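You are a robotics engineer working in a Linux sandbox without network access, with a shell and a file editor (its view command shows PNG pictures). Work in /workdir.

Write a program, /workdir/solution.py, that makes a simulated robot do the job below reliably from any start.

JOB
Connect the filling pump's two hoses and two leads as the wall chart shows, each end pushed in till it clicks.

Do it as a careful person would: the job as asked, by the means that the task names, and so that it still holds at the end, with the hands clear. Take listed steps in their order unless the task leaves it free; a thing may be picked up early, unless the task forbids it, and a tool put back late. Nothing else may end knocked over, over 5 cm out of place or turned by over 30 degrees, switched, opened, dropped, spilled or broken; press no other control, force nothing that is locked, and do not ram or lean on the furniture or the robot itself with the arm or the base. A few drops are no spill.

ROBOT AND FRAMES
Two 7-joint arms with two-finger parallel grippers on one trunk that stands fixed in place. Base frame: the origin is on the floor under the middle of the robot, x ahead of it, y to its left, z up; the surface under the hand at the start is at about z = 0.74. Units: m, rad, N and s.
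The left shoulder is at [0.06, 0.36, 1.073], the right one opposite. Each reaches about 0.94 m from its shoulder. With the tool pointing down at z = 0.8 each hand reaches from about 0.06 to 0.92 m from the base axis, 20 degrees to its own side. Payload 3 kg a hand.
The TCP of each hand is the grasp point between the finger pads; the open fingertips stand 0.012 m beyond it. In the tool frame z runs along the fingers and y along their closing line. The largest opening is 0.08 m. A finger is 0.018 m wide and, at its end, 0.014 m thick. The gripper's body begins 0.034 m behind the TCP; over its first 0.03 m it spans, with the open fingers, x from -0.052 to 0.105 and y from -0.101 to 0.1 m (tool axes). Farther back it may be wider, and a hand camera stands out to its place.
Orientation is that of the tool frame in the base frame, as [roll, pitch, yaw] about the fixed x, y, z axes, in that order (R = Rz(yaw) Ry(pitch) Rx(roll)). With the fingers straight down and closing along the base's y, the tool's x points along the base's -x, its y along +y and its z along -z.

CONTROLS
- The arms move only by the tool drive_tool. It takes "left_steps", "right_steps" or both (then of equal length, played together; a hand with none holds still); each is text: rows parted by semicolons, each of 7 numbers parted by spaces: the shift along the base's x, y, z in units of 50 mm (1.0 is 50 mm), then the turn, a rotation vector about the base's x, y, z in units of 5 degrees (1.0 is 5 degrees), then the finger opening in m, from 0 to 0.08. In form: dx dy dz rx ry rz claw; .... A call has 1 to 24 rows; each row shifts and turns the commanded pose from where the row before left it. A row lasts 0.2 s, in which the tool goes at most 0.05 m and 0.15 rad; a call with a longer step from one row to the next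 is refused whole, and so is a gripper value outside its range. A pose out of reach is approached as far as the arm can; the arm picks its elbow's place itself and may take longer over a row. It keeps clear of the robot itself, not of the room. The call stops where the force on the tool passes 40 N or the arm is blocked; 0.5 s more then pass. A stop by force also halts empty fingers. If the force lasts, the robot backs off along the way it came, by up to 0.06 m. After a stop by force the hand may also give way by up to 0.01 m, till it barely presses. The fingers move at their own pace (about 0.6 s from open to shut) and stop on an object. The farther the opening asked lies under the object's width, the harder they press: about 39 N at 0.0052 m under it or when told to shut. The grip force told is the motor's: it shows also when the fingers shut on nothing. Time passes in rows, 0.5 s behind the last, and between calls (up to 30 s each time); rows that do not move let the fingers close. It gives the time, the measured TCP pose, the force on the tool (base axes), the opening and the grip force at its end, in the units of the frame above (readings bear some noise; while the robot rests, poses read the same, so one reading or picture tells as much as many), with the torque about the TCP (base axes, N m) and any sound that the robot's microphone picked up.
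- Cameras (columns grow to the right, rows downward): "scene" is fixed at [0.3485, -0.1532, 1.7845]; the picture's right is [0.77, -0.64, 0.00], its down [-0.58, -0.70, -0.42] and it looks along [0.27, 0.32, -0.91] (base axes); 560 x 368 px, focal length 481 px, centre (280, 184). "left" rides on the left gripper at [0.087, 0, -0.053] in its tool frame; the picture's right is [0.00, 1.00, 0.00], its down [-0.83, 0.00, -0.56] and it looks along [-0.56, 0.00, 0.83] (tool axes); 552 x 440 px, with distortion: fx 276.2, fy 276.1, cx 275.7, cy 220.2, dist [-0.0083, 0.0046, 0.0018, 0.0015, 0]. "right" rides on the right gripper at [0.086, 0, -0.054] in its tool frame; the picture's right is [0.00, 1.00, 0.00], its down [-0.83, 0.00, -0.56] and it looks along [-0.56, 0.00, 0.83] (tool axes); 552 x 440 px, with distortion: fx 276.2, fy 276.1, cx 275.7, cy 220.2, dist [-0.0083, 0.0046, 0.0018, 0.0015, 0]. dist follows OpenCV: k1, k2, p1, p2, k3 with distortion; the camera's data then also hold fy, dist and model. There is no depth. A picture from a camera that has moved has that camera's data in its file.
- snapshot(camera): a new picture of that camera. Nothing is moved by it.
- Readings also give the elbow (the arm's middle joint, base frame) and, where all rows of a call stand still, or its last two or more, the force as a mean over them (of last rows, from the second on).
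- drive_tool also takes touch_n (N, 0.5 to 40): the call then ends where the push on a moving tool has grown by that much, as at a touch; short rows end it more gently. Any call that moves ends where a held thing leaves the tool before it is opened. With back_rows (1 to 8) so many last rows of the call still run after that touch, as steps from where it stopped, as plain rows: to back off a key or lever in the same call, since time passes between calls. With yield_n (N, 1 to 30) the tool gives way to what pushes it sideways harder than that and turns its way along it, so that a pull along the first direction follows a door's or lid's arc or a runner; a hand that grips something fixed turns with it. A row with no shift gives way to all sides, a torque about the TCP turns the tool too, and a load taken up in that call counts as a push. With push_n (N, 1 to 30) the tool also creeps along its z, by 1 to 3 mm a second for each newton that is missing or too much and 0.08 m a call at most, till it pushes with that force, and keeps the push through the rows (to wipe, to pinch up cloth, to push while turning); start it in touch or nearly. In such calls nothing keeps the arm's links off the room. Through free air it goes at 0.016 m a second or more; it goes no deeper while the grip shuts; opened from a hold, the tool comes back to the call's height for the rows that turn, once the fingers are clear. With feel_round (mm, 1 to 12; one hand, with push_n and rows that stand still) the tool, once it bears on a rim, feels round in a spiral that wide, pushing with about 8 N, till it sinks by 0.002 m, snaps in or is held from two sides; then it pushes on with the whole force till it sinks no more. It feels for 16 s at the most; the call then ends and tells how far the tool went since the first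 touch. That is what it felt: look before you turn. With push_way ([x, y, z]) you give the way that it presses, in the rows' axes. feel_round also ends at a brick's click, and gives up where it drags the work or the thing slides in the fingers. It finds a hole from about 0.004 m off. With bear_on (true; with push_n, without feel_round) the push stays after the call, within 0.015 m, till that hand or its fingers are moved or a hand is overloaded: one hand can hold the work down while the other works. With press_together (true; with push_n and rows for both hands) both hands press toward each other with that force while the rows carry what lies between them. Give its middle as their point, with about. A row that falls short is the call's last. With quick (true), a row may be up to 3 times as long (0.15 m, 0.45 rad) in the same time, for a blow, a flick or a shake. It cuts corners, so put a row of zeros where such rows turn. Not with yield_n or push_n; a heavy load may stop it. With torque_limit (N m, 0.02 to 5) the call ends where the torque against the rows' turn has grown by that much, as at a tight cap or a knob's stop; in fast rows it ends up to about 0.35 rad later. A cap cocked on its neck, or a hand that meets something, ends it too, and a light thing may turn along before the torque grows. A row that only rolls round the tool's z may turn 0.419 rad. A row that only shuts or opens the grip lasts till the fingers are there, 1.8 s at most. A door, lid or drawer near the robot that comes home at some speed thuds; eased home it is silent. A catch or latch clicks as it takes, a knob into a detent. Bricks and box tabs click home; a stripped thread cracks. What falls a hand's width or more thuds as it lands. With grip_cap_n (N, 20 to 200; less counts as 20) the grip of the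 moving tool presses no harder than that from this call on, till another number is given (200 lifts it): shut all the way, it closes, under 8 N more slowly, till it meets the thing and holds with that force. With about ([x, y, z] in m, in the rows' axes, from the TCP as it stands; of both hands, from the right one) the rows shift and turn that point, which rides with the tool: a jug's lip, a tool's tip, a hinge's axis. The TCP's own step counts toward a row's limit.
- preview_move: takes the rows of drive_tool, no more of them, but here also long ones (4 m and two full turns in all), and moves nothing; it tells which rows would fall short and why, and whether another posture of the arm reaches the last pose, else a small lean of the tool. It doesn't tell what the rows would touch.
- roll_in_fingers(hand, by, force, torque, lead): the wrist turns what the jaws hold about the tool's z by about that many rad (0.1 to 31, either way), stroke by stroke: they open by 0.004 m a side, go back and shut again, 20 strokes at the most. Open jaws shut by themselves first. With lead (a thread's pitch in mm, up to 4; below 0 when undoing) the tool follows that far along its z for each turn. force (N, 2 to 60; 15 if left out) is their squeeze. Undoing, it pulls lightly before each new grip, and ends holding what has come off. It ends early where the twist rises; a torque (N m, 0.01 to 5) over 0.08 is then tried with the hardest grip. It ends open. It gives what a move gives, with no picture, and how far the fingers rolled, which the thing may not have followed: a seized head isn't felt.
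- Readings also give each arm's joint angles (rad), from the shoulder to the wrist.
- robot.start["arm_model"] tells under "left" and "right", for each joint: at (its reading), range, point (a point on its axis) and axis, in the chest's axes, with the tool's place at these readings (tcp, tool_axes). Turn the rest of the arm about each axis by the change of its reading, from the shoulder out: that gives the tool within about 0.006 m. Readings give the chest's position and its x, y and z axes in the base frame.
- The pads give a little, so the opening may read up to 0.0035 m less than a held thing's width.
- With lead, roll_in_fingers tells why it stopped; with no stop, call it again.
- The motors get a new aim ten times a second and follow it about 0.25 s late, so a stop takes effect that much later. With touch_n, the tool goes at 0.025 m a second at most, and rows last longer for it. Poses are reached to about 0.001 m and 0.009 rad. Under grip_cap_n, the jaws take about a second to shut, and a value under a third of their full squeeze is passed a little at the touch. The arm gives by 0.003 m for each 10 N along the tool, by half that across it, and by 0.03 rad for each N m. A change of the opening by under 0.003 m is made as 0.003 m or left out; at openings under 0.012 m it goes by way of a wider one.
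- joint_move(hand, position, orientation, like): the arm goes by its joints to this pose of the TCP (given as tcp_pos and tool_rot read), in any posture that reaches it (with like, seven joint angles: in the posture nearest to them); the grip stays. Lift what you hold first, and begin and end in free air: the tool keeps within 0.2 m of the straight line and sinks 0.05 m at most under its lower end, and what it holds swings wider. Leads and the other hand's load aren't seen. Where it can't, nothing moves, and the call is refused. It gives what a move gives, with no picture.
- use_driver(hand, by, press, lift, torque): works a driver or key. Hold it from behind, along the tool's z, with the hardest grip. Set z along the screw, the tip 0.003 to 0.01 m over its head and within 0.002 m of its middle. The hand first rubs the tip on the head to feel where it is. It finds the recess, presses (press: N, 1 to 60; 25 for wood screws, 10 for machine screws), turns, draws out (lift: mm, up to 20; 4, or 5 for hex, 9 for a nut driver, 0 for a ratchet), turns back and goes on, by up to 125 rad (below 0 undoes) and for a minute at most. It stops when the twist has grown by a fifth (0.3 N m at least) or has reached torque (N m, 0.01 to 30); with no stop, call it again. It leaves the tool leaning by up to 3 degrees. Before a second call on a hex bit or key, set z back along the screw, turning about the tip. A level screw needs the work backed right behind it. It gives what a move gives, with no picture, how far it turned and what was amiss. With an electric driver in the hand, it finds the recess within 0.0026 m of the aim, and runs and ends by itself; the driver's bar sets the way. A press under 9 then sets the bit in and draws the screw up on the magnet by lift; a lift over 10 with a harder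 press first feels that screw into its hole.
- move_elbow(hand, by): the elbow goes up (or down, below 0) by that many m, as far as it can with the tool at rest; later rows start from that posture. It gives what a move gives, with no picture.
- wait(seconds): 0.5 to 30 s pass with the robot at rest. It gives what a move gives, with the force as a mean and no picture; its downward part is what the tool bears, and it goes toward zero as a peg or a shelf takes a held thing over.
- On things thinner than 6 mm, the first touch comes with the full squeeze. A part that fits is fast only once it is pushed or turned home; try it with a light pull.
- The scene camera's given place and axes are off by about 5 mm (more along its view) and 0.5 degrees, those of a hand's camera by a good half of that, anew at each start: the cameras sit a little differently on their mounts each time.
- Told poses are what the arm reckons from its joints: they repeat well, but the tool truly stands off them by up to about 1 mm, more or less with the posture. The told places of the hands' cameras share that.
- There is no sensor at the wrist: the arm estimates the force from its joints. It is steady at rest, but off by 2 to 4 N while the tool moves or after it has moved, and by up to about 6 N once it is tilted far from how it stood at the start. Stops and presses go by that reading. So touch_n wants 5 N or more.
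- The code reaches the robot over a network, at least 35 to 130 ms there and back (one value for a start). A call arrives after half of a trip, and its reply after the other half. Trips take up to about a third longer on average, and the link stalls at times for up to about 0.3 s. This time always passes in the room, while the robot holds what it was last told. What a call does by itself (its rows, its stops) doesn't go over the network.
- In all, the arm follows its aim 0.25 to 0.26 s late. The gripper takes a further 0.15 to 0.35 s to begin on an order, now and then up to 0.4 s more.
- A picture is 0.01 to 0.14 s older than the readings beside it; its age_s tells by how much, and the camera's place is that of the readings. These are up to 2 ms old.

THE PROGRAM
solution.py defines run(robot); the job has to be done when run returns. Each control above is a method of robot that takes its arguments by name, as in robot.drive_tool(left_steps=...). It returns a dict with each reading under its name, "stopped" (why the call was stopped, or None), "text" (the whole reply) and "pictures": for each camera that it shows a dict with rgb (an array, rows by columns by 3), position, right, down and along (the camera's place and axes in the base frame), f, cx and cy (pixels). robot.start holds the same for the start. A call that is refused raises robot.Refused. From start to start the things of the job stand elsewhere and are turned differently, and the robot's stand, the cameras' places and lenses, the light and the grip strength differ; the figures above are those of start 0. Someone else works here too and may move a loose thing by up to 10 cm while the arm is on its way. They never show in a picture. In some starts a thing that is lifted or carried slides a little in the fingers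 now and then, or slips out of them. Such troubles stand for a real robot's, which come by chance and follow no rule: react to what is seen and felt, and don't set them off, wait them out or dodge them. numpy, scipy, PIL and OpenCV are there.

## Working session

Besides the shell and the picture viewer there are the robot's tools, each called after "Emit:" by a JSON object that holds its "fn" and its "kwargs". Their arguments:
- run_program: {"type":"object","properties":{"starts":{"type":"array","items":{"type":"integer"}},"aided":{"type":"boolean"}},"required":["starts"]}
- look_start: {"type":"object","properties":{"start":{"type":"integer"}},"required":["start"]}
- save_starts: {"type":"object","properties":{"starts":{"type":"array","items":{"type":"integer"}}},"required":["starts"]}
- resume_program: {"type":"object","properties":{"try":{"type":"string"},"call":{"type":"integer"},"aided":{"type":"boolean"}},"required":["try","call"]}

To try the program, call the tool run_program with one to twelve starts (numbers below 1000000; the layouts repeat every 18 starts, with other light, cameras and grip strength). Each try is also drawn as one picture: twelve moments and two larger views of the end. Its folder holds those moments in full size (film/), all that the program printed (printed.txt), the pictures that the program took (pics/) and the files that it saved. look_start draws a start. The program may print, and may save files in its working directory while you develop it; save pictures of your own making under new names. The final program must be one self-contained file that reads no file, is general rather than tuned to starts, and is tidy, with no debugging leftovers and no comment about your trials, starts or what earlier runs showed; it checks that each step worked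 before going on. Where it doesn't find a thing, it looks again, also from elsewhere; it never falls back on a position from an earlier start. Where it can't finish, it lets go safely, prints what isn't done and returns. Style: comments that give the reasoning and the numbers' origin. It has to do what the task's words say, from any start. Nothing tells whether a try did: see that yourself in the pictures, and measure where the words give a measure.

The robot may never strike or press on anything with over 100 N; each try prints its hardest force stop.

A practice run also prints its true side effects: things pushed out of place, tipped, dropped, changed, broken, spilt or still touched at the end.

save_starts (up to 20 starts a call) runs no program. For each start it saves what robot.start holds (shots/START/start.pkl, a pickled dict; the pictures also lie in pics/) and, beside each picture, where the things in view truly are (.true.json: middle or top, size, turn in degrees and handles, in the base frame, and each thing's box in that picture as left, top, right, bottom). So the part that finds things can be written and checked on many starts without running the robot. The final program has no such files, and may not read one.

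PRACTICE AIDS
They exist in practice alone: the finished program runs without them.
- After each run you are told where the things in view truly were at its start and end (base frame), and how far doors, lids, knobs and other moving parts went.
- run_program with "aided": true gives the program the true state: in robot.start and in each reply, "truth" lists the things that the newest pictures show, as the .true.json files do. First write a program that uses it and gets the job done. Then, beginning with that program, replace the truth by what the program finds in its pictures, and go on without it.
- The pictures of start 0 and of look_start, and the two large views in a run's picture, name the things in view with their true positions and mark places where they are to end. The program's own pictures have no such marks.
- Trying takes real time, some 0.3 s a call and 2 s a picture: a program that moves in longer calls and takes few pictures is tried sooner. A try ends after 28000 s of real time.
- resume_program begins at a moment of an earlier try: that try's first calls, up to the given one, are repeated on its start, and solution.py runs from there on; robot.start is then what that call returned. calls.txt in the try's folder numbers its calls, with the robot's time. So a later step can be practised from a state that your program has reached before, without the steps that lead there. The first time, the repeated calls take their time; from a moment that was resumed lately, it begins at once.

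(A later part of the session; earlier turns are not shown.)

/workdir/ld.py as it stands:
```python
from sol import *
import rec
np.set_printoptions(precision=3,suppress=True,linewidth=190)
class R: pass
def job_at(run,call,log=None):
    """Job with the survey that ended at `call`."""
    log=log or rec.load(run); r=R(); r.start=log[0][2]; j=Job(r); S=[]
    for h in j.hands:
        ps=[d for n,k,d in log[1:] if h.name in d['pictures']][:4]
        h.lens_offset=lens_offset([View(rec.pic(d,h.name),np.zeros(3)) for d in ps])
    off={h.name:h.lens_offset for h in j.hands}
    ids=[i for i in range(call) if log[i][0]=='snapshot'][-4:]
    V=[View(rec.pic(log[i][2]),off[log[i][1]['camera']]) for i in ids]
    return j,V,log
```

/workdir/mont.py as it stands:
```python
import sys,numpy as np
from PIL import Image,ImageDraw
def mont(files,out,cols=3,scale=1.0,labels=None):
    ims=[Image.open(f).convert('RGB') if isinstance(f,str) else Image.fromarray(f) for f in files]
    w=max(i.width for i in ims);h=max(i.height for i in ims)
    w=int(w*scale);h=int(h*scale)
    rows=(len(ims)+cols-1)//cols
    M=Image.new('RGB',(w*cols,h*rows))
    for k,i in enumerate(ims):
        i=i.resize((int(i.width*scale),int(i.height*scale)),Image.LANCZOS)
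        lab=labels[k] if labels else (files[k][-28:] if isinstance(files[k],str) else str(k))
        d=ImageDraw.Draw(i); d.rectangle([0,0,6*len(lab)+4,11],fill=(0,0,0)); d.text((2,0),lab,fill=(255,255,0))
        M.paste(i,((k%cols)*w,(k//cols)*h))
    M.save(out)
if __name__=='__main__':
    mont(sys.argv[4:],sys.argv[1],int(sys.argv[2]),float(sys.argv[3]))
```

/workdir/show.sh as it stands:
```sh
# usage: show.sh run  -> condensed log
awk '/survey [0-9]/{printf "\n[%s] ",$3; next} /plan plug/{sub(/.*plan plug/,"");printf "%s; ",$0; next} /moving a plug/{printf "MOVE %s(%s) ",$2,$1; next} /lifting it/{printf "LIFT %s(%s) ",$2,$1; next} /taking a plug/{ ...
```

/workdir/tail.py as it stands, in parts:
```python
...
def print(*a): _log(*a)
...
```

```bash
cd /workdir && sed -n 800,1160p sol.py
```

```text
@dataclass(eq=False)
class Grip:
    place: np.ndarray           # of the TCP when the fingertips are on the bench
    yaw: float
    tilt: float
    opening: float
    behind: float = 0.0         # along the cord from the body's middle
    along: float = 0.0          # the way the cord runs there, toward the plug
    skew: float = 0.0           # of the hand against the cord
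    raised: float = 0.0         # how far the fingertips stay above the bench
    cost: float = 0.0

    @property
    def rotation(self):
        return attitude(self.yaw, self.tilt)


def true_grip(plug, skew=0.0):
    place = np.append((plug.centre - (GRIP_BACK - BODY / 2) * heading(plug.yaw))[:2], BENCH_Z + tip_depth(TILT))
    return Grip(place, wrap(plug.yaw + skew), TILT, 2 * plug.cord.radius + 0.009 + 0.03 * abs(skew))


def risk_of_lift(crossings, start):
    """How likely a cord that is lifted at `start` along it is to take others with it: about 1 for a hook.

    From the hand on, it comes off the cords under it and slides out from those on it. But where it
    passes under a cord and then over it again, it is wound round that cord, and its plug will catch.
    And close to the hand it is stiff enough to raise a cord, which, if plugged in, pulls on the devices."""
    risk = 0
    for part in ([c for c in crossings if c[0] > start], [c for c in crossings[::-1] if c[0] <= start]):
        for index, (distance, other, on_top) in enumerate(part):
            if on_top:
                risk += 0.03 + max([1 if lower is other else 0.15 * (abs(farther - distance) < 0.06)
                                    for farther, lower, also_on_top in part[index + 1:] if not also_on_top], default=0)
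                risk += (1.5 if other.anchor else 0.2) * np.clip((0.09 - abs(distance - start)) / 0.05, 0, 1)
    return risk


class Job:
    def __init__(self, robot):
        self.robot = robot
        self.hands = [Hand(robot, "left"), Hand(robot, "right")]
        self.devices, self.cords = wall_chart()
        self.sockets = [socket for device in self.devices for socket in device.sockets]
        self.face_x = self.middle_y = self.bench = None
        self.failed_grips = []

    def work(self):
        self.calibrate()
        self.line_up()
        for _ in range(3):
            self.connect_all()
            self.put_back()
            if self.all_seated():
                return
            self.keep_in_line()

    def connect_all(self):
        stalls = 0
        for _ in range(60):     # a tangle takes some 20 steps
            self.survey(stalls)
            if self.mend():
                self.survey(stalls)
            if all(socket.taken for socket in self.sockets):
                return
            stalls = 0 if self.next_step() else stalls + 1
            if stalls > 3:
                raise GiveUp("no plug can be found or reached")
            if stalls:
                self.failed_grips.clear()
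        raise GiveUp("the cords could not be sorted out")

    def mend(self):
        """A cord that is pulled taut drags a light device off the rail, or its plug comes out. Returns whether one did."""
        harm = any(hand.pops for hand in self.hands)
        for device in self.devices:
            place = None if device.tall else self.bench.astray(device)
            if place is not None:
                print(f"The {device.name} has been dragged forward: sliding it back.")
                device.sockets[0].place[:2], harm = place, True
        if harm:
            self.all_seated()
            self.keep_in_line()
        return harm

    # ------------------------------------------------------------ looking

    def sweep(self, x, z, tilt, left_ys, apart):
        """Pictures from both hands, which go along the bench side by side with open fingers."""
        views = {hand: [] for hand in self.hands}
        rotation = attitude(0, tilt)
        for y in left_ys:
            places = {hand: np.array([x, hand_y, z]) for hand, hand_y in zip(self.hands, (y, y - apart))}
            for hand in self.hands:
                hand.opening = 0.08
            drive({hand: (place - hand.position, turn_between(hand.rotation, rotation)) for hand, place in places.items()})
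            for hand, place in places.items():
                hand.make_sure((place, rotation))
                views[hand].append(hand.look())
        return views

    def sweep_faces(self, x=0.58, z=0.96):
        # From here the smallest hole (4 mm) is about four pixels wide, and each is in three pictures.
        return self.sweep(x, z, np.radians(25), (0.56, 0.44, 0.32, 0.20), 0.44)

    def calibrate(self):
        self.face_views = []
        for hand, views in self.sweep_faces().items():
            hand.lens_offset = lens_offset(views)
            for view in views:
                view.origin += hand.lens_offset @ view.axes
            self.face_views += views

    def find_sockets(self):
        """Update the place of every open socket; the devices are told by their faces and their order."""
        for x, z in ((0.58, 0.96), (0.62, 0.97), (0.53, 0.95)):
            views = self.face_views or sum(self.sweep_faces(x, z).values(), [])
            self.face_views = None
            places = self.name_holes([hole for hole in find_holes(views) if hole[0][0] < (self.face_x or np.inf) + 0.015])
            if places is not None:
                for socket, place in places.items():
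                    socket.place = place
                return
        if self.face_x is None:     # later on, a cord may hide a socket, and its last place still holds
            raise GiveUp("not every socket could be found")

    def all_seated(self):
        """Look whether any socket shows its hole again, and if so count it as open."""
        for hand in self.hands:
            hand.pops = 0
        for place, colour in find_holes(sum(self.sweep_faces().values(), []), least=0.45):
            socket = min(self.sockets, key=lambda socket: abs(socket.place[1] - place[1]))
            if socket.taken and colour == socket.device.face_colour and place[0] < self.face_x + 0.015:
                print(f"{socket.cord.name}: it has come out of {socket.name}")
                socket.taken = False
        return all(socket.taken for socket in self.sockets)

    def name_holes(self, holes):
        can, unit, pump, box, nozzle = self.devices
        places = {}
        for device in (unit, box, nozzle, can, pump):
            wanted = [socket for socket in device.sockets if not socket.taken]
            found = [place for place, colour in holes if colour == device.face_colour]
            if device.face_colour == "grey":
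                left, right = (places.get(d.sockets[0], d.sockets[0].place)[1] for d in (unit, box))
                low, high = (left + 0.06, left + 0.3) if device is can else (right + 0.05, left - 0.05)
                found = [place for place in found if low < place[1] < high]
            found = sorted(found[:len(wanted)], key=lambda place: -place[1])
            if len(found) < len(wanted):
                return None
            pitches = np.diff([device.sockets.index(socket) for socket in wanted]) * PORT_PITCH
            if any(abs(np.linalg.norm(a - b) - pitch) > 0.006 for a, b, pitch in zip(found, found[1:], pitches)):
                return None
            places.update(zip(wanted, found))
        return places

    def survey(self, again=0):
        """Map the bench from four places above its front; each time `again`, from a little elsewhere."""
        views = self.sweep(self.face_x - BENCH_DEPTH + 0.08 + 0.015 * again, BENCH_Z + 0.29, np.radians(6),
                           self.middle_y + np.array([0.11, 0.31]) + 0.025 * again * (-1) ** again, 0.42)
        self.bench = Bench(sum(views.values(), []), self.cords, self.face_x, self.middle_y)

    # ------------------------------------------------------------ the hands' places

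    def hand_for(self, y):
        return self.hands[0] if y > 0.05 else self.hands[1]

    def above(self, place, rotation):
        """A pose in free air from which the hand can go straight down toward `place`."""
        limit = (self.face_x or place[0] + 0.05) - 0.16
        return np.array([min(place[0], limit), place[1], HIGH]), rotation

    def rise(self, hand):
        """Back up to free air, and out of any cramped posture."""
        top = self.above(hand.position, hand.rotation)
        hand.move(*top)
        if hand.position[2] < HIGH - 0.06:      # it met something, or a joint's end
            hand.move(np.append(hand.position[:2], HIGH), attitude(0, 0), step=CAREFUL)
        if hand.position[2] > HIGH - 0.06:
            pose = top[0], attitude(0, 0)
            hand.jump(pose, hand.arm.posture([pose])[1])

    def make_way(self, worker):
        for hand in self.hands:
            pose = np.array([0.36, 0.52 * hand.side, 1.06]), attitude(0, 0)
            if hand is not worker and not hand.is_at(pose[0], 0.02):
                hand.move(*pose)
                hand.make_sure(pose)

    # ------------------------------------------------------------ the devices

    def line_up(self):
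        """Slide all devices square against the rail, and learn where their faces then are."""
        self.find_sockets()
        front = {device: device.middle[0] for device in self.devices}
        for device in self.devices:
            device.stood_at = device.middle
        loose = list(self.devices)
        for force in PUSHES:
            while loose:
                # The palm is wider than a device, so none may be pushed far behind its neighbours.
                device = min(loose, key=front.get)
                index = self.devices.index(device)
                beside = [d for d in self.devices[max(index - 1, 0):index + 2] if d is not device and d in loose]
                limit = min([front[d] + (0.016 if d.tall else 0.032) for d in beside] + [front[device] + 0.13])
                before = front[device]
                front[device], stopped = self.push(device, before, limit, force)
                if stopped or not before + 0.003 < front[device] < device.stood_at[0] + 0.12:
                    loose.remove(device)
            # One that stopped short of the others has caught on something: it gets another push.
            self.face_x = float(np.median(list(front.values())))
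            loose = [device for device in self.devices if front[device] < self.face_x - 0.003]
            if not loose:
                break
            self.find_sockets()
        else:
            raise GiveUp("the devices would not line up at the rail")
        self.keep_in_line()
        self.middle_y = np.mean([device.middle[1] for device in self.devices])

    def keep_in_line(self):
        """Look at the sockets, and push back any device that stands off the rail."""
        for force in PUSHES + (None,):
            self.find_sockets()
            # Seen from above, a socket's x is good to about 3 mm.
            strays = {socket.device for socket in self.sockets if socket.place[0] < self.face_x - 0.005}
            if not (strays and force):
                break
            for device in sorted(strays, key=lambda device: device.middle[0]):
                front = self.push(device, min(socket.place[0] for socket in device.sockets), self.face_x + 0.012, force)[0]
                for socket in device.sockets:
                    socket.place[0] = front
        for socket in self.sockets:
            socket.place[0] = self.face_x

    def push(self, device, front, limit, force):
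        """Push a device back with a fingertip to each side of its middle. Returns (its face's x, whether it stopped)."""
        # They meet the face at the sockets' height, too low to tip the can, or else just over the plugs.
        lead = 0.0146       # of the fingertips ahead of the TCP
        plugged = any(socket.taken for socket in device.sockets)
        start = np.array([front - lead - 0.022, device.middle[1], SOCKET_Z + (0.042 if plugged else 0.018)])
        end = np.append(limit - lead, start[1:])
        hand = self.hand_for(start[1])
        way = [(place, self.steepest_lean(hand, place)) for place in (start, end)]
        top = self.above(*way[0])
        self.make_way(hand)
        hand.enter([top] + way)
        hand.opening = 0.03
        hand.move(*way[0], step=CAREFUL)
        if not hand.is_at(start):
            self.rise(hand)
            return front, False
        hand.move(*way[1], step=0.003, touch_n=force)
        result = hand.position[0] + lead, hand.stopped
        hand.shift(np.array([-0.03, 0, 0.01]))
        hand.move(*top)
        return result

    def steepest_lean(self, hand, place):
        """From 37 degrees on, the fingertips lead all else on the hand; near its shoulder the wrist can't bend so far."""
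        leans = [attitude(0, tilt) for tilt in np.radians([42, 40, 38, 36, 33, 30])]
        return next((lean for lean in leans if hand.arm.posture([(place, lean)])[0] > 0.05), leans[-1])

    def put_back(self):
        """Draw devices that were slid far forward again by their plugs, to within 0.04 of where they stood."""
        offsets = {device: device.middle - device.stood_at for device in self.devices}
        pulls = {device: back - np.sqrt(max(0.036 ** 2 - aside ** 2, 0)) for device, (back, aside, _) in offsets.items()}
        far = [device for device in self.devices if pulls[device] > 0.008 and np.linalg.norm(offsets[device]) > 0.044]
        # The palm passes over a low neighbour that already stands forward, but not over a tall one.
        for device in sorted(far, key=lambda device: (device.tall, pulls[device])):
            socket = device.sockets[len(device.sockets) // 2]
            hand, square = self.hand_for(socket.place[1]), attitude(0, TILT)
            place, pull = socket.place + SEATED, -pulls[device] * X
            way = [self.above(place, square), (place + [-0.03, 0, 0.06], square), (place, square)]
            self.make_way(hand)
            hand.enter(way + [(place + pull, square)])
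            hand.opening = 0.03 if device.tall else 0.045       # after a drag, a low one's place is less sure
            hand.move(*way[1], step=CAREFUL)
            hand.move(*way[2], step=0.01)
            hand.set_fingers(0)
            if self.holds_plug(hand, socket.cord) and self.draw(hand, socket, pull):
                for moved in device.sockets:
                    moved.place = moved.place + pull
            self.leave_socket(hand, socket)

    def draw(self, hand, socket, pull):
        """Pull a device along by the seated plug in the hand. Returns whether the plug held."""
        # A plug creeps out under 7 N. With the device's front lifted, even a heavy one slides at half of that.
        seated, lift = hand.position.copy(), (0.005 if socket.device.tall else 0.003) * Z
        pops = hand.pops
        hand.shift(lift, step=0.002)
        count = int(np.linalg.norm(pull) / 0.008) + 1       # a pin that gives way is then still in its hole
        for _ in range(count):
            hand.shift(pull / count, step=0.002)
            if hand.pops > pops:
                print(f"The {socket.device.name} stays at the rail: its plug gave way when it was drawn forward.")
                socket.device.stood_at = socket.device.middle
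                hand.shift(-lift, step=0.002)
                self.push_home(hand, socket, seated)
                return False
        hand.shift(-lift, step=0.002)
        return True

    # ------------------------------------------------------------ choosing

    def fits(self, grip):
        """Whether the hand can come straight down to the grip without meeting a device or a seated plug."""
        rotation = grip.rotation
        if (grip.place + HAND_CORNERS @ rotation.T)[:, 0].max() > self.face_x - 0.007:
            return False
        seated = np.reshape([socket.place - out * X for socket in self.sockets if socket.taken
                             for out in (0.01, 0.025, 0.04, 0.055)], (-1, 3))
        return all(distance_to_hand(seated, grip.place + up * Z, rotation) > 0.014 for up in (0, 0.02, 0.04))

    def is_open_to(self, grip):
        """Whether the grip fits, hasn't failed before, and leaves the low camera clear of loose plugs."""
        loose = np.reshape([plug.centre + along * heading(plug.yaw) for plug in sum(self.bench.plugs.values(), [])
                            for along in (-0.012, 0, 0.012) if np.linalg.norm(plug.centre - grip.place) > 0.07], (-1, 3))
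        return self.fits(grip) and distance_to_hand(loose, grip.place, grip.rotation) > 0.008 and not any(
            np.linalg.norm(grip.place - old.place) < 0.006 and abs(np.sin(grip.yaw - old.yaw)) < 0.2
            and grip.raised == old.raised for old in self.failed_grips)

    def on_bare_bench(self, cord, grip):
        """The grip, opened so that the fingers land on bare bench with no other cord between them; or None."""
        others = self.bench.others(cord)
        anything = np.maximum(others, self.bench.maps[cord])
        for opening in grip.opening + np.array([0.006, 0, 0.014, 0.024]):
            if not (opening > 0.07 or self.bench.covered(others, grip.place, grip.yaw, TIPS, (0, opening / 2))
                    or self.bench.covered(anything, grip.place, grip.yaw, TIPS, (opening / 2, opening / 2 + 0.016))):
                return replace(grip, opening=opening) if self.is_open_to(grip) else None
        return None

    def raised(self, cord, grip):
        """The grip with the fingertips just above the cords under them (leads 4 mm, hoses 7 mm); or None."""
        under = [other for other, image in self.bench.maps.items() if other is not cord
                 and self.bench.covered(image, grip.place, grip.yaw, TIPS, (0, grip.opening / 2 + 0.016))]
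        grip = replace(grip, raised=0.0075 if any(other.is_hose for other in under) else 0.0045)
        return grip if self.is_open_to(grip) else None

    def true_grips(self, plug):
        """Grips from which the plug can go straight into its socket: it must lie flat on the bench."""
        for skew in np.radians([0, 15, -15]) if self.bench.lies_flat(plug) else ():     # the pads turn it square
            grip = self.on_bare_bench(plug.cord, true_grip(plug, skew))
            if grip:
                yield grip

    def rough_grips(self, plug):
        """Grips that only serve to move the plug: on its body or on the cord, the nearest first."""
        cord = plug.cord
        body = [] if plug.unseen else [(0.0, plug.centre, plug.yaw)]
        choices = [(behind + 0.05 * abs(skew), behind, place, yaw, skew, False)
                   for behind, place, yaw in body + self.bench.trace(plug)[1::2]
                   for skew in np.radians([0, 25, -25, 45, -45, 60, -60]) if behind or abs(skew) < 0.8]
        # A body stands higher than any cord, so it can also be caught from just above its neighbours.
        choices += [(0.11 + 0.05 * abs(skew), *hold, skew, True) for hold in body for skew in np.radians([0, 35, -35])]
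        for cost, behind, place, yaw, skew, raised in sorted(choices, key=lambda choice: choice[0]):
            opening = (cord.radius if behind else 2 * cord.radius) / np.cos(skew) + 0.022 * abs(np.tan(skew)) + 0.008
            for flip in (0, np.pi):
                grips = [Grip(np.append(place[:2], BENCH_Z + tip_depth(tilt)), wrap(yaw + skew + flip), tilt, opening,
```

```bash
cd /workdir && sed -n 1160,1500p sol.py; cat tail.py
```

```text
                grips = [Grip(np.append(place[:2], BENCH_Z + tip_depth(tilt)), wrap(yaw + skew + flip), tilt, opening,
                              behind, yaw, skew, cost=cost) for tilt in np.radians([8, 26])]
                grips = (self.raised(cord, grip) if raised else self.on_bare_bench(cord, grip) for grip in grips)
                yield from islice(filter(None, grips), 1)

    def way_to_socket(self, grip, socket):
        """Poses from a grip to the socket: up, out to where the palm can swing, across, in."""
        square = attitude(0, TILT)
        place, lane = np.append(grip.place[:2], CARRY), np.array([self.face_x - 0.085, socket.place[1], CARRY])
        poses = [(place, grip.rotation)]
        if place[0] > self.face_x - TURN_ROOM and abs(grip.yaw) > 0.6:
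            place = np.append(self.face_x - TURN_ROOM, place[1:])
            poses.append((place, grip.rotation))
        # The turn is ended close to the socket, so that the cord's bow stays well on the bench.
        middle = place + 0.6 * (lane - place)
        middle[0] = min(middle[0], self.face_x - TURN_ROOM)
        return poses + [(middle, attitude(0.4 * grip.yaw, TILT)), (lane, square), (socket.place + SEATED, square)]

    def way_to_lane(self, grip, plug, outer):
        """Poses that lift a loose cord till it hangs free and lay it along the bench, its outer plug at `outer`; or None."""
        cord = plug.cord
        side = np.copysign(1, np.sin(grip.along))       # it is let down the same way round as it lay
        hanging = cord.length + BODY - grip.behind      # from the hand to the far plug's middle
        low = outer - (grip.behind if side == cord.side else hanging) * cord.side * Y
        end = Grip(np.append(low[:2], grip.place[2]), grip.yaw + wrap(side * np.pi / 2 - grip.along - grip.skew / 2), grip.tilt, grip.opening)
        if not self.fits(end):
            return None
        # Going up it leans toward the bench's middle, so whatever is dragged along stays on the bench.
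        top = np.array([self.face_x - 0.19, 0.7 * grip.place[1] + 0.3 * self.middle_y, BENCH_Z + hanging + 0.07])
        # A cord leaves the hand level and is stiff: its far plug hangs a quarter of its length behind.
        # From where that touches, the hand sinks about as fast as it goes on, and the plug tips over.
        touch = end.place - 0.78 * hanging * side * Y + (hanging - 0.02) * Z
        return [(grip.place + 0.05 * Z, grip.rotation), (top, grip.rotation), (np.append(touch[:2], top[2]), end.rotation),
                (touch, end.rotation), (end.place + 0.04 * Z, end.rotation), (end.place, end.rotation)]

    def way_to_spot(self, grip, plug, spot, yaw):
        """Poses that take a roughly held plug to a spot, or None."""
        turn = wrap(yaw - plug.yaw)
        low = spot + Rotation.from_euler("Z", turn).apply(grip.place - plug.centre)
        low[0] = min(low[0], self.face_x - TURN_ROOM)
        # Shutting on a skew, the pads turn the cord toward their own line.
        end = Grip(low, grip.yaw + wrap(turn - grip.skew / 2), grip.tilt, grip.opening)
        if not self.fits(end):
            return None
        up = (0.045 + min(grip.behind, 0.1) / 2) * Z
        out = np.append(min(grip.place[0], self.face_x - TURN_ROOM), grip.place[1:])
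        return [(grip.place + up, grip.rotation), (out + up, grip.rotation), (low + up, end.rotation), (low, end.rotation)]

    def who_can(self, grip, onward):
        """The hand that can make the grip and go on through the poses, with its whole way; or None."""
        poses = [self.above(grip.place, grip.rotation), (grip.place + 0.13 * Z, grip.rotation), (grip.place, grip.rotation)] + onward
        first = self.hand_for((grip.place[1] + onward[-1][0][1]) / 2)
        best = 0.08, None
        for hand in sorted(self.hands, key=lambda hand: hand is not first):
            best = max(best, (hand.arm.posture(poses)[0], hand), key=lambda choice: choice[0])
            if best[0] > 0.2:
                break
        return best[1] and (best[1], poses)

    def can_go_on(self, plug):
        """Whether a plug that lay so could be taken straight to its socket."""
        grip = true_grip(plug)
        return (self.fits(replace(grip, place=grip.place + 0.01 * X))
                and bool(self.who_can(grip, self.way_to_socket(grip, plug.cord.open_sockets[0]))))

    def good_spots(self, cord, near):
        return (spot for spot in islice(self.bench.free_spots(cord, near), 30) if self.can_go_on(Plug(cord, *spot)))

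    def next_step(self):
        """Handle one plug or cord by the step of least cost that the arms can make. Returns whether there was one.

        A cord is only plugged in while nothing lies on it, and is then finished at once; otherwise
        its second end would wind round another cord. Leads go before hoses, whose wide loops would
        cover them, and the front hose goes first, as the other's bow could sweep it off the bench."""
        crossings = self.bench.crossings()
        self.on_crossings(crossings)
        steps = []
        for cord in filter(lambda cord: cord.open_sockets, self.cords):
            found = self.bench.plugs[cord] or [self.bench.infer_plug(cord)]
            if found[0] is None:
                continue
            late = 2 * (cord.misses // 3) + cord.is_hose * (0.5 + 0.5 * (np.mean([plug.centre[0] for plug in found]) - self.face_x + 0.3))
            covered = cord not in crossings or any(on_top for _, _, on_top in crossings[cord])
            if cord.anchor or not covered or cord.lifts >= 3:       # by then it only seems covered
                late -= 1 if cord.anchor else 0.1 * bool(cord.lifts)
                steps += [(late, self.try_to_connect, found[0]), (late + 0.02, self.try_to_move, found[0])]
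            for plug in found if not cord.anchor else ():
                for grip in islice(self.rough_grips(plug), 12):
                    start = grip.behind if plug is found[0] else cord.length + BODY - grip.behind
                    risk = risk_of_lift(crossings[cord], start) if cord in crossings else 0.3
                    if grip.behind < cord.length / 2:
                        steps.append((late + 0.05 + grip.cost + risk, self.try_to_lift, plug, grip))
        return any(step(*things) for _, step, *things in sorted(steps, key=lambda step: step[0]))

    def try_to_connect(self, plug):
        for grip in self.true_grips(plug):
            plan = self.who_can(grip, self.way_to_socket(grip, plug.cord.open_sockets[0]))
            if plan:
                self.connect(*plan, grip, plug)
                return True
        return False

    def try_to_move(self, plug):
        spots = list(islice(self.good_spots(plug.cord, plug.centre), 4))
        for grip in islice(self.rough_grips(plug), 24):
            for spot, yaw in spots:
                way = self.way_to_spot(grip, plug, spot, yaw)
                plan = way and self.who_can(grip, way)
                if plan:
                    print(f"{plug.cord.name}: moving a plug to a free spot")
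                    plug.cord.spots.append(spot)
                    self.relocate(*plan, grip, plug)
                    return True
        return False

    def try_to_lift(self, plug, grip):
        for outer in self.bench.free_lanes(plug.cord)[:20:5]:
            way = self.way_to_lane(grip, plug, outer)
            plan = way and self.who_can(grip, way)
            if plan:
                print(f"{plug.cord.name}: lifting it clear of the others")
                plug.cord.lifts += self.relocate(*plan, grip, plug)
                return True
        return False

    # ------------------------------------------------------------ handling the plugs

    def hover(self, hand, poses, grip):
        """Come down over a grip. Returns the pictures taken on the way, or none if something is in the way."""
        self.make_way(hand)
        hand.enter(poses)
        hand.opening = grip.opening
        views = []
        for height in (0.13, 0.08, 0.04):
            hand.move(grip.place + height * Z, grip.rotation, step=CAREFUL)
            if hand.stopped:
                self.rise(hand)
                self.keep_in_line()
                return []
            views.append(hand.look())
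        return views

    def touch_down(self, hand, place, rotation):
        """Lower the fingertips onto the bench. Returns whether they got there."""
        hand.move(place + 0.012 * Z, rotation, step=0.005, touch_n=6)
        for _ in range(2):      # the force reading is rough enough to stop a move in free air
            hand.move(place - 0.005 * Z, rotation, step=0.002, touch_n=5)
            if hand.position[2] < place[2] + 0.002:
                return True
        return False

    def grasp(self, hand, grip):
        """Shut on what is at the grip. Returns how far the TCP is above the bench, or None."""
        if not self.touch_down(hand, grip.place, grip.rotation):
            return None
        bench = hand.position[2] - tip_depth(grip.tilt)
        hand.shift(0.001 * Z)
        hand.set_fingers(0)
        return hand.position[2] - bench

    def let_go(self, hand, width):
        """Open just enough not to push anything aside; above the cords open wider, so that nothing stays caught."""
        hand.set_fingers(max(hand.gap, width) + 0.010)
        hand.shift(0.009 * Z, step=0.005)
        hand.set_fingers(0.045)
        hand.shift(0.05 * Z, step=0.02)
        self.rise(hand)

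    def holds(self, hand):
        return hand.gap > 0.0012

    def holds_plug(self, hand, cord):
        return abs(hand.gap - 2 * cord.radius) < 0.0016

    def carry(self, hand, poses):
        """Take what the hand holds through the poses. Returns whether it got there."""
        for pose in poses:
            hand.move(*pose, step=0.03, smooth=True)
            self.on_way(hand, pose)
            if not (self.holds(hand) and hand.is_at(pose[0], 0.015)):
                return False
        return True

    def comes_free(self, hand, cord, low, up, away):
        """Raise a cord through the poses. If it snags on one that is plugged in, it is put back and False returned."""
        hand.move(*up, step=CAREFUL)
        if any(socket.taken for socket in self.sockets) and away[0][2] > up[0][2]:
            # A light device rears up at about 5 N. The reading may drift as much, so a cord's later lifts allow more.
            hand.move(*away, touch_n=5 + cord.snags)
            if hand.stopped:
                print(f"{cord.name}: it has snagged, putting it down again")
                cord.snags += 1
                hand.move(*up, step=0.01)
                self.touch_down(hand, *low)
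                return False
            self.on_way(hand, away)
        else:
            hand.move(*away, step=0.03, smooth=True)
            self.on_way(hand, away)
        return True

    def relocate(self, hand, poses, grip, plug):
        """Take a cord by a rough grip and lay it down at the last pose. Returns whether it got there."""
        cord = plug.cord
        spot = np.append(grip.place[:2], BENCH_Z + cord.radius / 2) + lattice(*[np.arange(-0.004, 0.0041, 0.001)] * 2, 0)
        if not any(likeness(view.sample(view.rgb, spot) / np.median(view.rgb[:280], (0, 1)), cord, 1).max() > 0.5
                   for view in self.hover(hand, poses, grip)[:1]):
            self.failed_grips.append(grip)
            self.rise(hand)     # it has been moved: survey again
            return False
        if grip.raised:
            hand.move(grip.place + (grip.raised + 0.001) * Z, grip.rotation, step=0.003, touch_n=6)
            hand.set_fingers(0)
        # Wider than the plug, the fingers have caught a neighbour as well.
        held = self.holds_plug(hand, cord) if grip.raised else self.grasp(hand, grip) and 0.0012 < hand.gap < 2 * cord.radius + 0.002
        free = bool(held) and self.comes_free(hand, cord, *poses[2:5])
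        arrived = free and self.carry(hand, poses[5:-1])
        if arrived:
            self.touch_down(hand, *poses[-1])
            hand.shift(0.001 * Z)
        else:
            self.failed_grips.append(grip)
            if free:
                self.lay_down(hand, cord)
        self.let_go(hand, 0.008)
        return arrived

    def connect(self, hand, poses, grip, plug):
        cord, socket = plug.cord, plug.cord.open_sockets[0]
        print(f"{cord.name}: taking a plug to {socket.name}")
        seen = plug.refined(self.hover(hand, poses, grip), self.cords)
        if not seen.is_real or np.linalg.norm(seen.centre - plug.centre) > 0.008:
            self.failed_grips.append(grip)
            return self.rise(hand)      # it has been moved: survey again
        grip.place = true_grip(seen).place
        grip.yaw += wrap(seen.yaw - plug.yaw)
        way = self.way_to_socket(grip, socket)
        height = self.grasp(hand, grip)
        if height is None or not self.holds_plug(hand, cord):
            self.failed_grips.append(grip)
            return self.let_go(hand, 2 * cord.radius)
        # From the TCP to the middle of the body's front, with the hand turned toward the devices.
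        front = np.array([(seen.centre - hand.position) @ heading(seen.yaw) + BODY / 2, 0, cord.radius - height])
        self.on_grasp(hand, seen, front)
        if self.carry(hand, way[:-1]) and self.holds_plug(hand, cord) and self.plug_in(hand, socket, front):
            socket.taken = True
            cord.spots.clear()
            print(f"{cord.name}: clicked into {socket.name}")
            return self.leave_socket(hand, socket)
        cord.misses += 1
        self.lay_down(hand, cord)
        self.let_go(hand, 2 * cord.radius)
        self.keep_in_line()

    def leave_socket(self, hand, socket):
        hand.set_fingers(2 * socket.cord.radius + 0.010)
        hand.shift(np.array([-0.015, 0, 0.04]))
        self.rise(hand)

    def on_grasp(self, *a): pass
    def on_aim(self, *a): pass
    def on_way(self, *a): pass
    def on_crossings(self, *a): pass

    def plug_in(self, hand, socket, front):
        """Find the hole with the pin and push the plug home. Returns whether it clicked."""
        cord, square = socket.cord, attitude(0, TILT)
        # With the hand 22 mm low, the camera sees the socket over the plug, between the fingers.
        hand.move(socket.place - front - (cord.pin + 0.02) * X - 0.022 * Z, square, step=0.02)
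        hole = sight_hole(hand.look(), socket.place - 0.001 * X)
        if hole is None:
            return False
        home = np.array([self.face_x, hole[1] + 0.0004, hole[2]]) - front
        start = home - (cord.pin + 0.005) * X
        # A hole takes a pin from about 2 mm off, and under a push too light to twist the plug in the
        # fingers the pin goes at least 3 mm in. As its place in the fingers is only known to 3 mm,
        # a doubtful depth is compared with that of a touch well beside the hole.
        face = np.inf
        for offset in 0.001 * np.array([0 * Y, 6 * Y, 0 * Y, 2.5 * Z, -2.5 * Z, 2 * Y, -2 * Y, 5 * Z, -5 * Z]):
            hand.settle(start + offset, square)
            self.on_aim(hand, socket, hole, front)
            hand.shift(0.012 * X, step=0.002, touch_n=9)
            depth = hand.position[0] - home[0] + cord.pin
            if depth > min(0.0045, face + 0.002):
                # Going back toward the hole's own height on the way in turns a slanting plug toward level.
                if self.push_home(hand, socket, home + offset * [1, 1, 0.3]):
                    return True
                break
            face = min(face, depth)
            hand.shift((start[0] - hand.position[0]) * X, step=0.01)
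            if not self.holds_plug(hand, cord):
                break
        hand.shift((start[0] - 0.005 - hand.position[0]) * X, step=0.003)
        return False

    def push_home(self, hand, socket, home):
        """Push a plug whose pin is in the hole till it clicks, the TCP then being at `home`. Returns whether it did."""
        square = attitude(0, TILT)
        for force in (24, 27, 27):      # the plugs take 15 to 20 N
            # The arm gives by 7 mm under that push.
            hand.move(home + 0.007 * X, square, step=0.002, touch_n=force)
            if hand.clicked or hand.rock(np.array([self.face_x + 0.004, home[1], SOCKET_Z]), force):
                return True
            # A plug that jams stands 6 mm out. It stays there when let go, and loses any twist it had in the fingers.
            home = np.array([self.face_x, home[1], SOCKET_Z]) + SEATED
            hand.set_fingers(2 * socket.cord.radius + 0.006)
            hand.move(home - 0.006 * X, square, step=0.002)
            hand.set_fingers(0)
            if not self.holds_plug(hand, socket.cord):
                break
        return False

    def lay_down(self, hand, cord):
        """Put what the hand still holds on a free spot, where it will lie flat for a new grip."""
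        if self.holds(hand):
            lane = np.array([min(hand.position[0], self.face_x - TURN_ROOM), hand.position[1], CARRY])
            hand.move(lane, step=0.02)
            below = Grip(np.append(lane[:2], BENCH_Z + tip_depth(TILT)), 0.0, TILT, 0.0)
            ends = (true_grip(Plug(cord, *spot)) for spot in self.good_spots(cord, below.place))
            end = next((end for end in ends if hand.arm.follow(hand.joints, [(end.place + 0.05 * Z, end.rotation),
                                                                             (end.place, end.rotation)])[0] > 0.05), below)
            hand.move(end.place + 0.05 * Z, end.rotation, step=0.02)
            self.touch_down(hand, end.place, end.rotation)
            hand.shift(0.001 * Z)


def run(robot):
    job = Job(robot)
    try:
        job.work()
    except (GiveUp, robot.Refused) as reason:
        print("Stopped:", reason)
    for hand in job.hands:
        if hand.position[2] < HIGH - 0.06:
            job.let_go(hand, 0.016)
    job.make_way(None)
    for socket in job.sockets:
        if not socket.taken:
            print(f"Not done: the {socket.cord.name} is not in {socket.name}.")


# ======== development hooks ========
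import sys as _sys, time as _time, traceback as _tb
_sys.path.insert(0,'/workdir')
import rec as _rec
np.set_printoptions(precision=1,suppress=True,linewidth=200)
_run=run; _LOG=[]; _R=[None]
def _log(*a): _LOG.append('%4d '%len(getattr(_R[0],'log',[]) if not isinstance(_R[0],_rec.Replay) else range(_R[0].i+1))+' '.join(str(x) for x in a))
print_=print
def print(*a): _log(*a)
def _tp(cord,near):
    T=getattr(_R[0],'truth',None) if not isinstance(_R[0],_rec.Replay) else None
    n=cord.colour+(' coupling' if 'hose' in cord.name else ' plug')
    if not T or n not in T: return None
    return min(T[n],key=lambda t:np.linalg.norm(np.array(t['centre'])-near))
def _og(s,hand,seen,front):
    t=_tp(seen.cord,seen.centre); hand.look(); t2=_tp(seen.cord,seen.centre)
    m='   grasp %s yaw %.0f fit %.2f front %s gap %.1f'%(hand.name[0],np.degrees(wrap(seen.yaw)),seen.fit,front*1e3,hand.gap*1e3)
    if t:
        e=seen.centre+heading(seen.yaw)*seen.cord.pin/2-t['centre']; m+=' err along/side/z %s tilt %s z %.0f -> %s z %.0f'%(np.array([e@heading(seen.yaw),e@heading(seen.yaw+np.pi/2),e[2]])*1e3,t['tilt'],(t['centre'][2]-.74)*1e3,t2['tilt'],(t2['centre'][2]-.74)*1e3)
    _log(m)
def _oa(s,hand,socket,hole,front):
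    hand.look(); t=_tp(socket.cord,hand.position)
    m='   aim hole-survey %s'%((hole-socket.place)*1e3)
    if t: m+=' true-believed %s true z-790 %.0f tilt %s'%((t['centre']-(hand.position+front+(socket.cord.pin/2-.015)*X))*1e3,t['centre'][2]*1e3-790,t['tilt'])
    _log(m)
_C=[None]
def _ow(s,hand,pose):
    if not _WAY or hand.position[2]<1.0 or hand.position[2]<pose[0][2]-.02: return
    cord=_C[0]; r=s.robot.snapshot(camera='scene'); n=cord.colour+(' coupling' if cord.is_hose else ' plug')
    ts=[t for t in r.get('truth',[]) if t['name']==n and np.linalg.norm(np.array(t['centre'])-hand.position)>.04]
    hi=[(t['name'],round(t['centre'][2]-.74,3)) for t in r.get('truth',[]) if ('plug' in t['name'] or 'coupling' in t['name']) and t['name']!=n and .76<t['centre'][2] and abs(t['centre'][2]-.79)>.002]
    _log('   way hand',(hand.position-[0,0,.74])*1e3,'far',[((np.array(t['centre'])-[0,0,.74])*1e3).round().tolist()+[t['tilt']] for t in ts])
    if hi: _log('HOOK',hi)
Job.on_crossings=lambda s,cr:_log('X',' | '.join(c.colour[:3]+':'+' '.join('%s%s'%('u' if u else 'O',o.colour[:3]) for d,o,u in v) for c,v in cr.items() if v))
_WAY=True
Job.on_way=_ow; Job.on_grasp=_og; Job.on_aim=_oa
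def _wrapm(name,f):
    old=getattr(Job,name)
    def g(s,*a,**k):
        r=old(s,*a,**k); f(s,r,*a,**k); return r
    setattr(Job,name,g)
_wrapm('push',lambda s,r,d,f,l,F:_log('push',d.name,'%.4f -> %.4f'%(f,r[0]),r[1]))
_wrapm('grasp',lambda s,r,h,g:_log('   grip',h.name[0],g.place*1e3,'yaw %.0f tilt %.0f open %.0f behind %s'%(np.degrees(g.yaw),np.degrees(g.tilt),g.opening*1e3,g.behind and round(g.behind,3)),'height',r and round(r*1e3,1),'z %.1f gap %.1f'%(h.position[2]*1e3,h.gap*1e3)))
_rl=Job.relocate
def _rl2(s,hand,poses,grip,plug):
    _log('   plan plug',plug.centre[:2]*1e3,'yaw %.0f fit %.2f raised %.1f'%(np.degrees(wrap(plug.yaw)),plug.fit,grip.raised*1e3),'UNSEEN %.0f'%(plug.unseen*1e3) if plug.unseen else '','to',poses[-1][0][:2]*1e3); _C[0]=plug.cord; return _rl(s,hand,poses,grip,plug)
_rk=Hand.rock
def _rk2(s,p,f):
    c=_rk(s,p,f); _log('      rock',np.degrees(turn_between(attitude(0,TILT),s.rotation))[1:].round().astype(int).tolist().__repr__().replace(' ',''),'to face %.1f'%((s.position[0]-_J[0].face_x)*1e3),'click',c,'gap %.1f'%(s.gap*1e3),s.stopped); return c
Hand.rock=_rk2
Job.relocate=_rl2
_N=[0]
def _sv(s,r,*a):
    _N[0]+=1
    if not isinstance(_R[0],_rec.Replay): cv2.imwrite('bench%02d.jpg'%_N[0],(np.clip(s.bench.rgb[...,::-1]*.8,0,1)*255).astype(np.uint8))
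    _log('survey',_N[0])
_wrapm('survey',_sv)
_drive=drive
def drive(ways,*a,**k):
    p0={h:h.position.copy() for h in ways}; n0=sum(h.pops for h in ways)
    _drive(ways,*a,**k); c=any(h.clicked for h in ways)
    if sum(h.pops for h in ways)>n0: _log('!! POP')
    for h,(d,w) in ways.items():
        e=h.position-p0[h]-d
        if k.get('touch_n',0) in(9,24,27) : _log('      push',k['touch_n'],'to face %.1f'%((h.position[0]-_J[0].face_x)*1e3),'stopped',h.stopped,'click',c,'gap %.1f'%(h.gap*1e3))
        elif 'touch_n' not in k and 'push_n' not in k and (h.stopped or np.linalg.norm(e)>.011 and np.linalg.norm(d)>0): _log('      !! move',h.name,'short',e*1e3,'at',h.position*1e3,'stopped',h.stopped)
_J=[None]; _init=Job.__init__
def _ji(s,r): _J[0]=s; _init(s,r)
Job.__init__=_ji
def run(robot):
    r=robot if hasattr(type(robot),'_out') else _rec.Rec(robot); _R[0]=r; t0=_time.process_time()
    if r is not robot: r.__dict__['i_']=0
    try: _run(r)
    except Exception: _log(_tb.format_exc()); print_(_tb.format_exc()[-700:])
    finally:
        if r is not robot: r.save(); open('dev.txt','w').write('\n'.join(_LOG)+'\n')
    print_('clicks',sum('clicked into' in l for l in _LOG),'takes',sum('taking' in l for l in _LOG),'lifts',sum('lifting' in l for l in _LOG),'snags',sum('snagged' in l for l in _LOG),'drags',sum('dragged' in l for l in _LOG),'hooks',sum('HOOK' in l for l in _LOG),'moves',sum('moving a plug' in l for l in _LOG),'rocks',sum(' rock ' in l for l in _LOG),'aims',sum(' aim ' in l for l in _LOG),'odd',sum('!!' in l for l in _LOG),'cpu %.0f'%(_time.process_time()-t0),[l for l in _LOG if 'Stopped' in l or 'Not done' in l][:2])
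```

```bash
cd /workdir && ls runs | tail -20; cat ev.py; cat sh2.sh; cat ed.py; ls runs/026_start73/*.jpg | wc -l; python3 mont.py v/d.png 2 0.8 runs/026_start73/bench01.jpg runs/026_start72/bench01.jpg runs/026_start75/bench01.jpg runs/026_start82/bench01.jpg
```

```text
017_start55
018_start55
019_start55
020_start60
021_start60
022_start60
023_start60
024_start55
024_start56
024_start58
024_start60
024_start62
024_start63
025_start55
026_start72
026_start73
026_start75
026_start77
026_start79
026_start82
# offline check of plug finding on all logged surveys: python3 ev.py [run prefixes]
import os; os.environ['OMP_NUM_THREADS']='1'; os.environ['OPENBLAS_NUM_THREADS']='1'
from ld import *
import sys,re,glob,pickle
from multiprocessing import Pool
cv2.setNumThreads(1)
def surveys(run):
    log=rec.load(run); taken=set(); j0=None
    for l in open(run+'/dev.txt'):
        m=re.search(r'clicked into (.*)',l)
        if m: taken.add(m.group(1).strip())
        m=re.search(r'come out of (.*)',l)
        if m: taken.discard(m.group(1).strip())
        m=re.match(r' *(\d+) survey (\d+)',l)
        if not m: continue
        call=int(m.group(1))
        if j0 is None: j0,_,_=job_at(run,call,log)
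        j=j0; off={h.name:h.lens_offset for h in j.hands}
        ids=[i for i in range(call) if log[i][0]=='snapshot'][-4:]
        V=[View(rec.pic(log[i][2]),off[log[i][1]['camera']]) for i in ids]
        if j.face_x is None:
            ps=np.array([log[i-1][2][h+'_tcp_pos'] for i in ids[::2] for h in('left','right')])
            j.face_x=ps[:,0].mean()+BENCH_DEPTH-.08; j.middle_y=ps[:,1].mean()
            S=[]
            for h in j.hands: S+=[View(rec.pic(d,h.name),h.lens_offset) for d in [d for n,k,d in log[1:] if h.name in d['pictures']][4:8]]
            j.face_views=S
            try: j.find_sockets()
            except Exception as e: return
            for s in j.sockets: s.place[0]=j.face_x
        for s in j.sockets: s.taken=s.name in taken
        T={}
        for i in ids:
            for t in log[i][2].get('truth',[]):
                if not any(np.linalg.norm(np.array(t['centre'])-o['centre'])<.004 for o in T.get(t['name'],[])): T.setdefault(t['name'],[]).append(t)
        yield int(m.group(2)),j,V,T
def one(run):
    out=[]
    for n,j,V,T in surveys(run):
        b=Bench(V,j.cords,j.face_x,j.middle_y)
        for c in j.cords:
            ts=[t for t in T.get(c.colour+(' coupling' if c.is_hose else ' plug'),[]) if t['centre'][2]<.775]
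            if not c.open_sockets: continue
            used=set()
            for p in b.plugs[c]:
                es=[np.linalg.norm((p.centre+heading(p.yaw)*c.pin/2-t['centre'])[:2]) for t in ts]
                ok=bool(es) and min(es)<.006
                if ok: used.add(int(np.argmin(es)))
                out.append((run[5:],n,c.colour,'ok' if ok else 'FALSE',round(p.fit,2),round(min(es,default=9)*1e3,1)))
            for k,t in enumerate(ts):
                if k not in used: out.append((run[5:],n,c.colour,'MISS',0,np.round(np.array(t['centre'])-[j.face_x,0,.74],3).tolist()))
    return out
if __name__=='__main__':
    runs=[r for p in sys.argv[1:] for r in sorted(glob.glob('runs/'+p+'*')) if os.path.exists(r+'/dev.txt') and os.path.exists(r+'/log.pkl')]
    with Pool(os.cpu_count()) as P: R_=sum(P.map(one,runs,1),[])
    from collections import Counter
    print(sorted(Counter((r[2],r[3]) for r in R_).items()))
    for c in('black','yellow','blue','red'): print(c,np.percentile([r[4] for r in R_ if r[2]==c and r[3]=='ok'],[0,2,10,50]))
    pickle.dump(R_,open('ev.pkl','wb'))
    for r in R_:
        if r[3]!='ok' and r[2]=='black': print(*r)
sh show.sh $1 | sed 's/aim([a-z0-9]*) p9:[-0-9.]* //g; s/ X [a-zO: |]* \([A-Z]\)/ \1/; s/ X / /' | tail -n +2 | cut -c1-${2:-200}
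class Ed:
    def __init__(s,f): s.f=f; s.s=open(f).read()
    def rep(s,a,b):
        assert a in s.s,a
        s.s=s.s.replace(a,b)
    def cut(s,a,b,new):
        i=s.s.index(a); j=s.s.index(b,i); s.s=s.s[:i]+new+s.s[j:]
    def save(s): open(s.f,'w').write(s.s)
73
```

View /workdir/v/d.png

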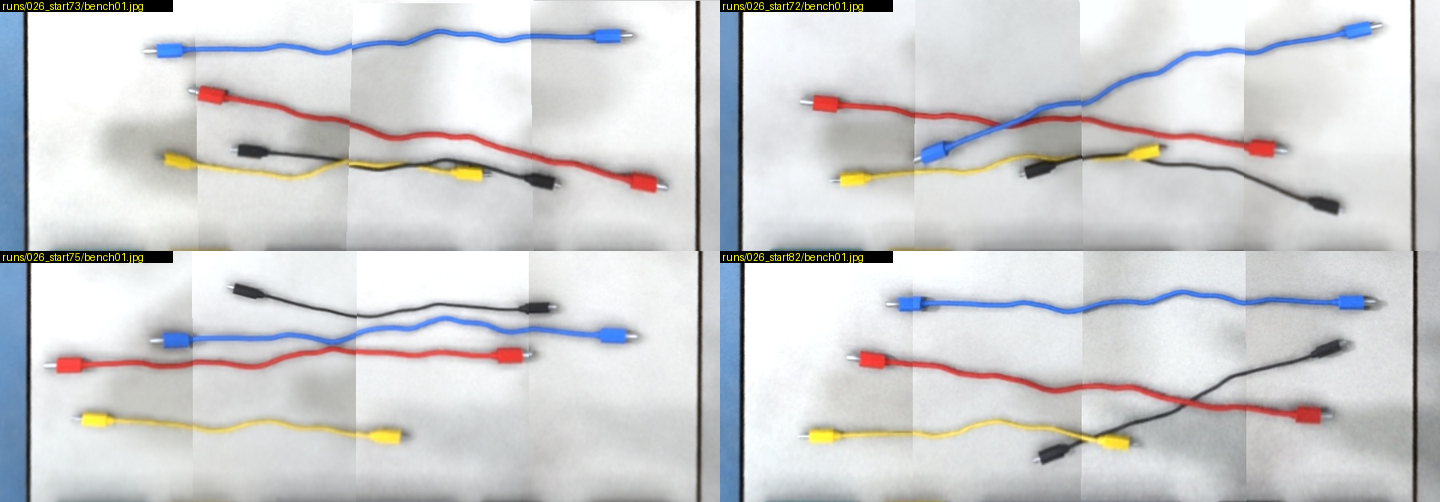

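```bash
cd /workdir && cat > t43.py <<'E'
import cv2,glob,numpy as np
for f in sorted(glob.glob('runs/*/bench01.jpg')):
    im=cv2.imread(f).astype(float).max(2)
    if im.shape[1]<880: continue
    o=[]
    for rows in (slice(5,60),slice(230,290)):
        p=np.median(im[rows],0); n=len(p)
        a=np.flatnonzero(p[:70]<110); b=np.flatnonzero(p[n-70:]<110)+n-70
        o+=[a.max()-450 if len(a) else None,b.min()-450 if len(b) else None]
    print(f[5:16],*o,end=' | ')
E
python3 t43.py
```

```text
010_start19 -417 421 -418 421 | 011_start18 -424 416 -424 416 | 011_start19 -418 420 -419 420 | 011_start20 -421 415 -419 414 | 012_start36 -422 416 -424 416 | 012_start37 -415 420 -416 420 | 012_start38 -423 415 -424 417 | 012_start40 -414 424 -415 423 | 012_start41 -425 413 -426 413 | 012_start42 -417 421 -416 422 | 013_start54 -423 415 -424 415 | 013_start55 -417 420 -418 420 | 013_start56 -422 417 -422 416 | 013_start58 -414 422 -413 422 | 013_start60 -417 422 -418 422 | 013_start61 -420 420 -420 420 | 014_start54 -423 415 -424 415 | 014_start55 -417 420 -418 420 | 014_start56 -422 417 -422 415 | 014_start58 -414 422 -413 421 | 014_start60 -417 422 -418 422 | 014_start61 -420 420 -420 420 | 015_start54 -423 415 -424 415 | 015_start55 -417 419 -418 419 | 015_start56 -422 417 -423 416 | 015_start58 -413 423 -413 422 | 015_start60 -416 422 -417 422 | 015_start61 -420 419 -420 419 | 024_start55 -416 420 -418 420 | 024_start56 -421 417 -422 416 | 024_start58 -413 422 -413 422 | 024_start60 -417 422 -418 422 | 024_start62 -417 420 -418 419 | 024_start63 -417 420 -417 420 | 025_start55 -416 421 -417 421 | 026_start72 -422 414 -423 415 | 026_start73 -417 420 -416 420 | 026_start75 -413 423 -413 422 | 026_start77 -426 414 -426 414 | 026_start79 -417 419 -418 417 | 026_start82 -420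 417 -421 416 | 
```

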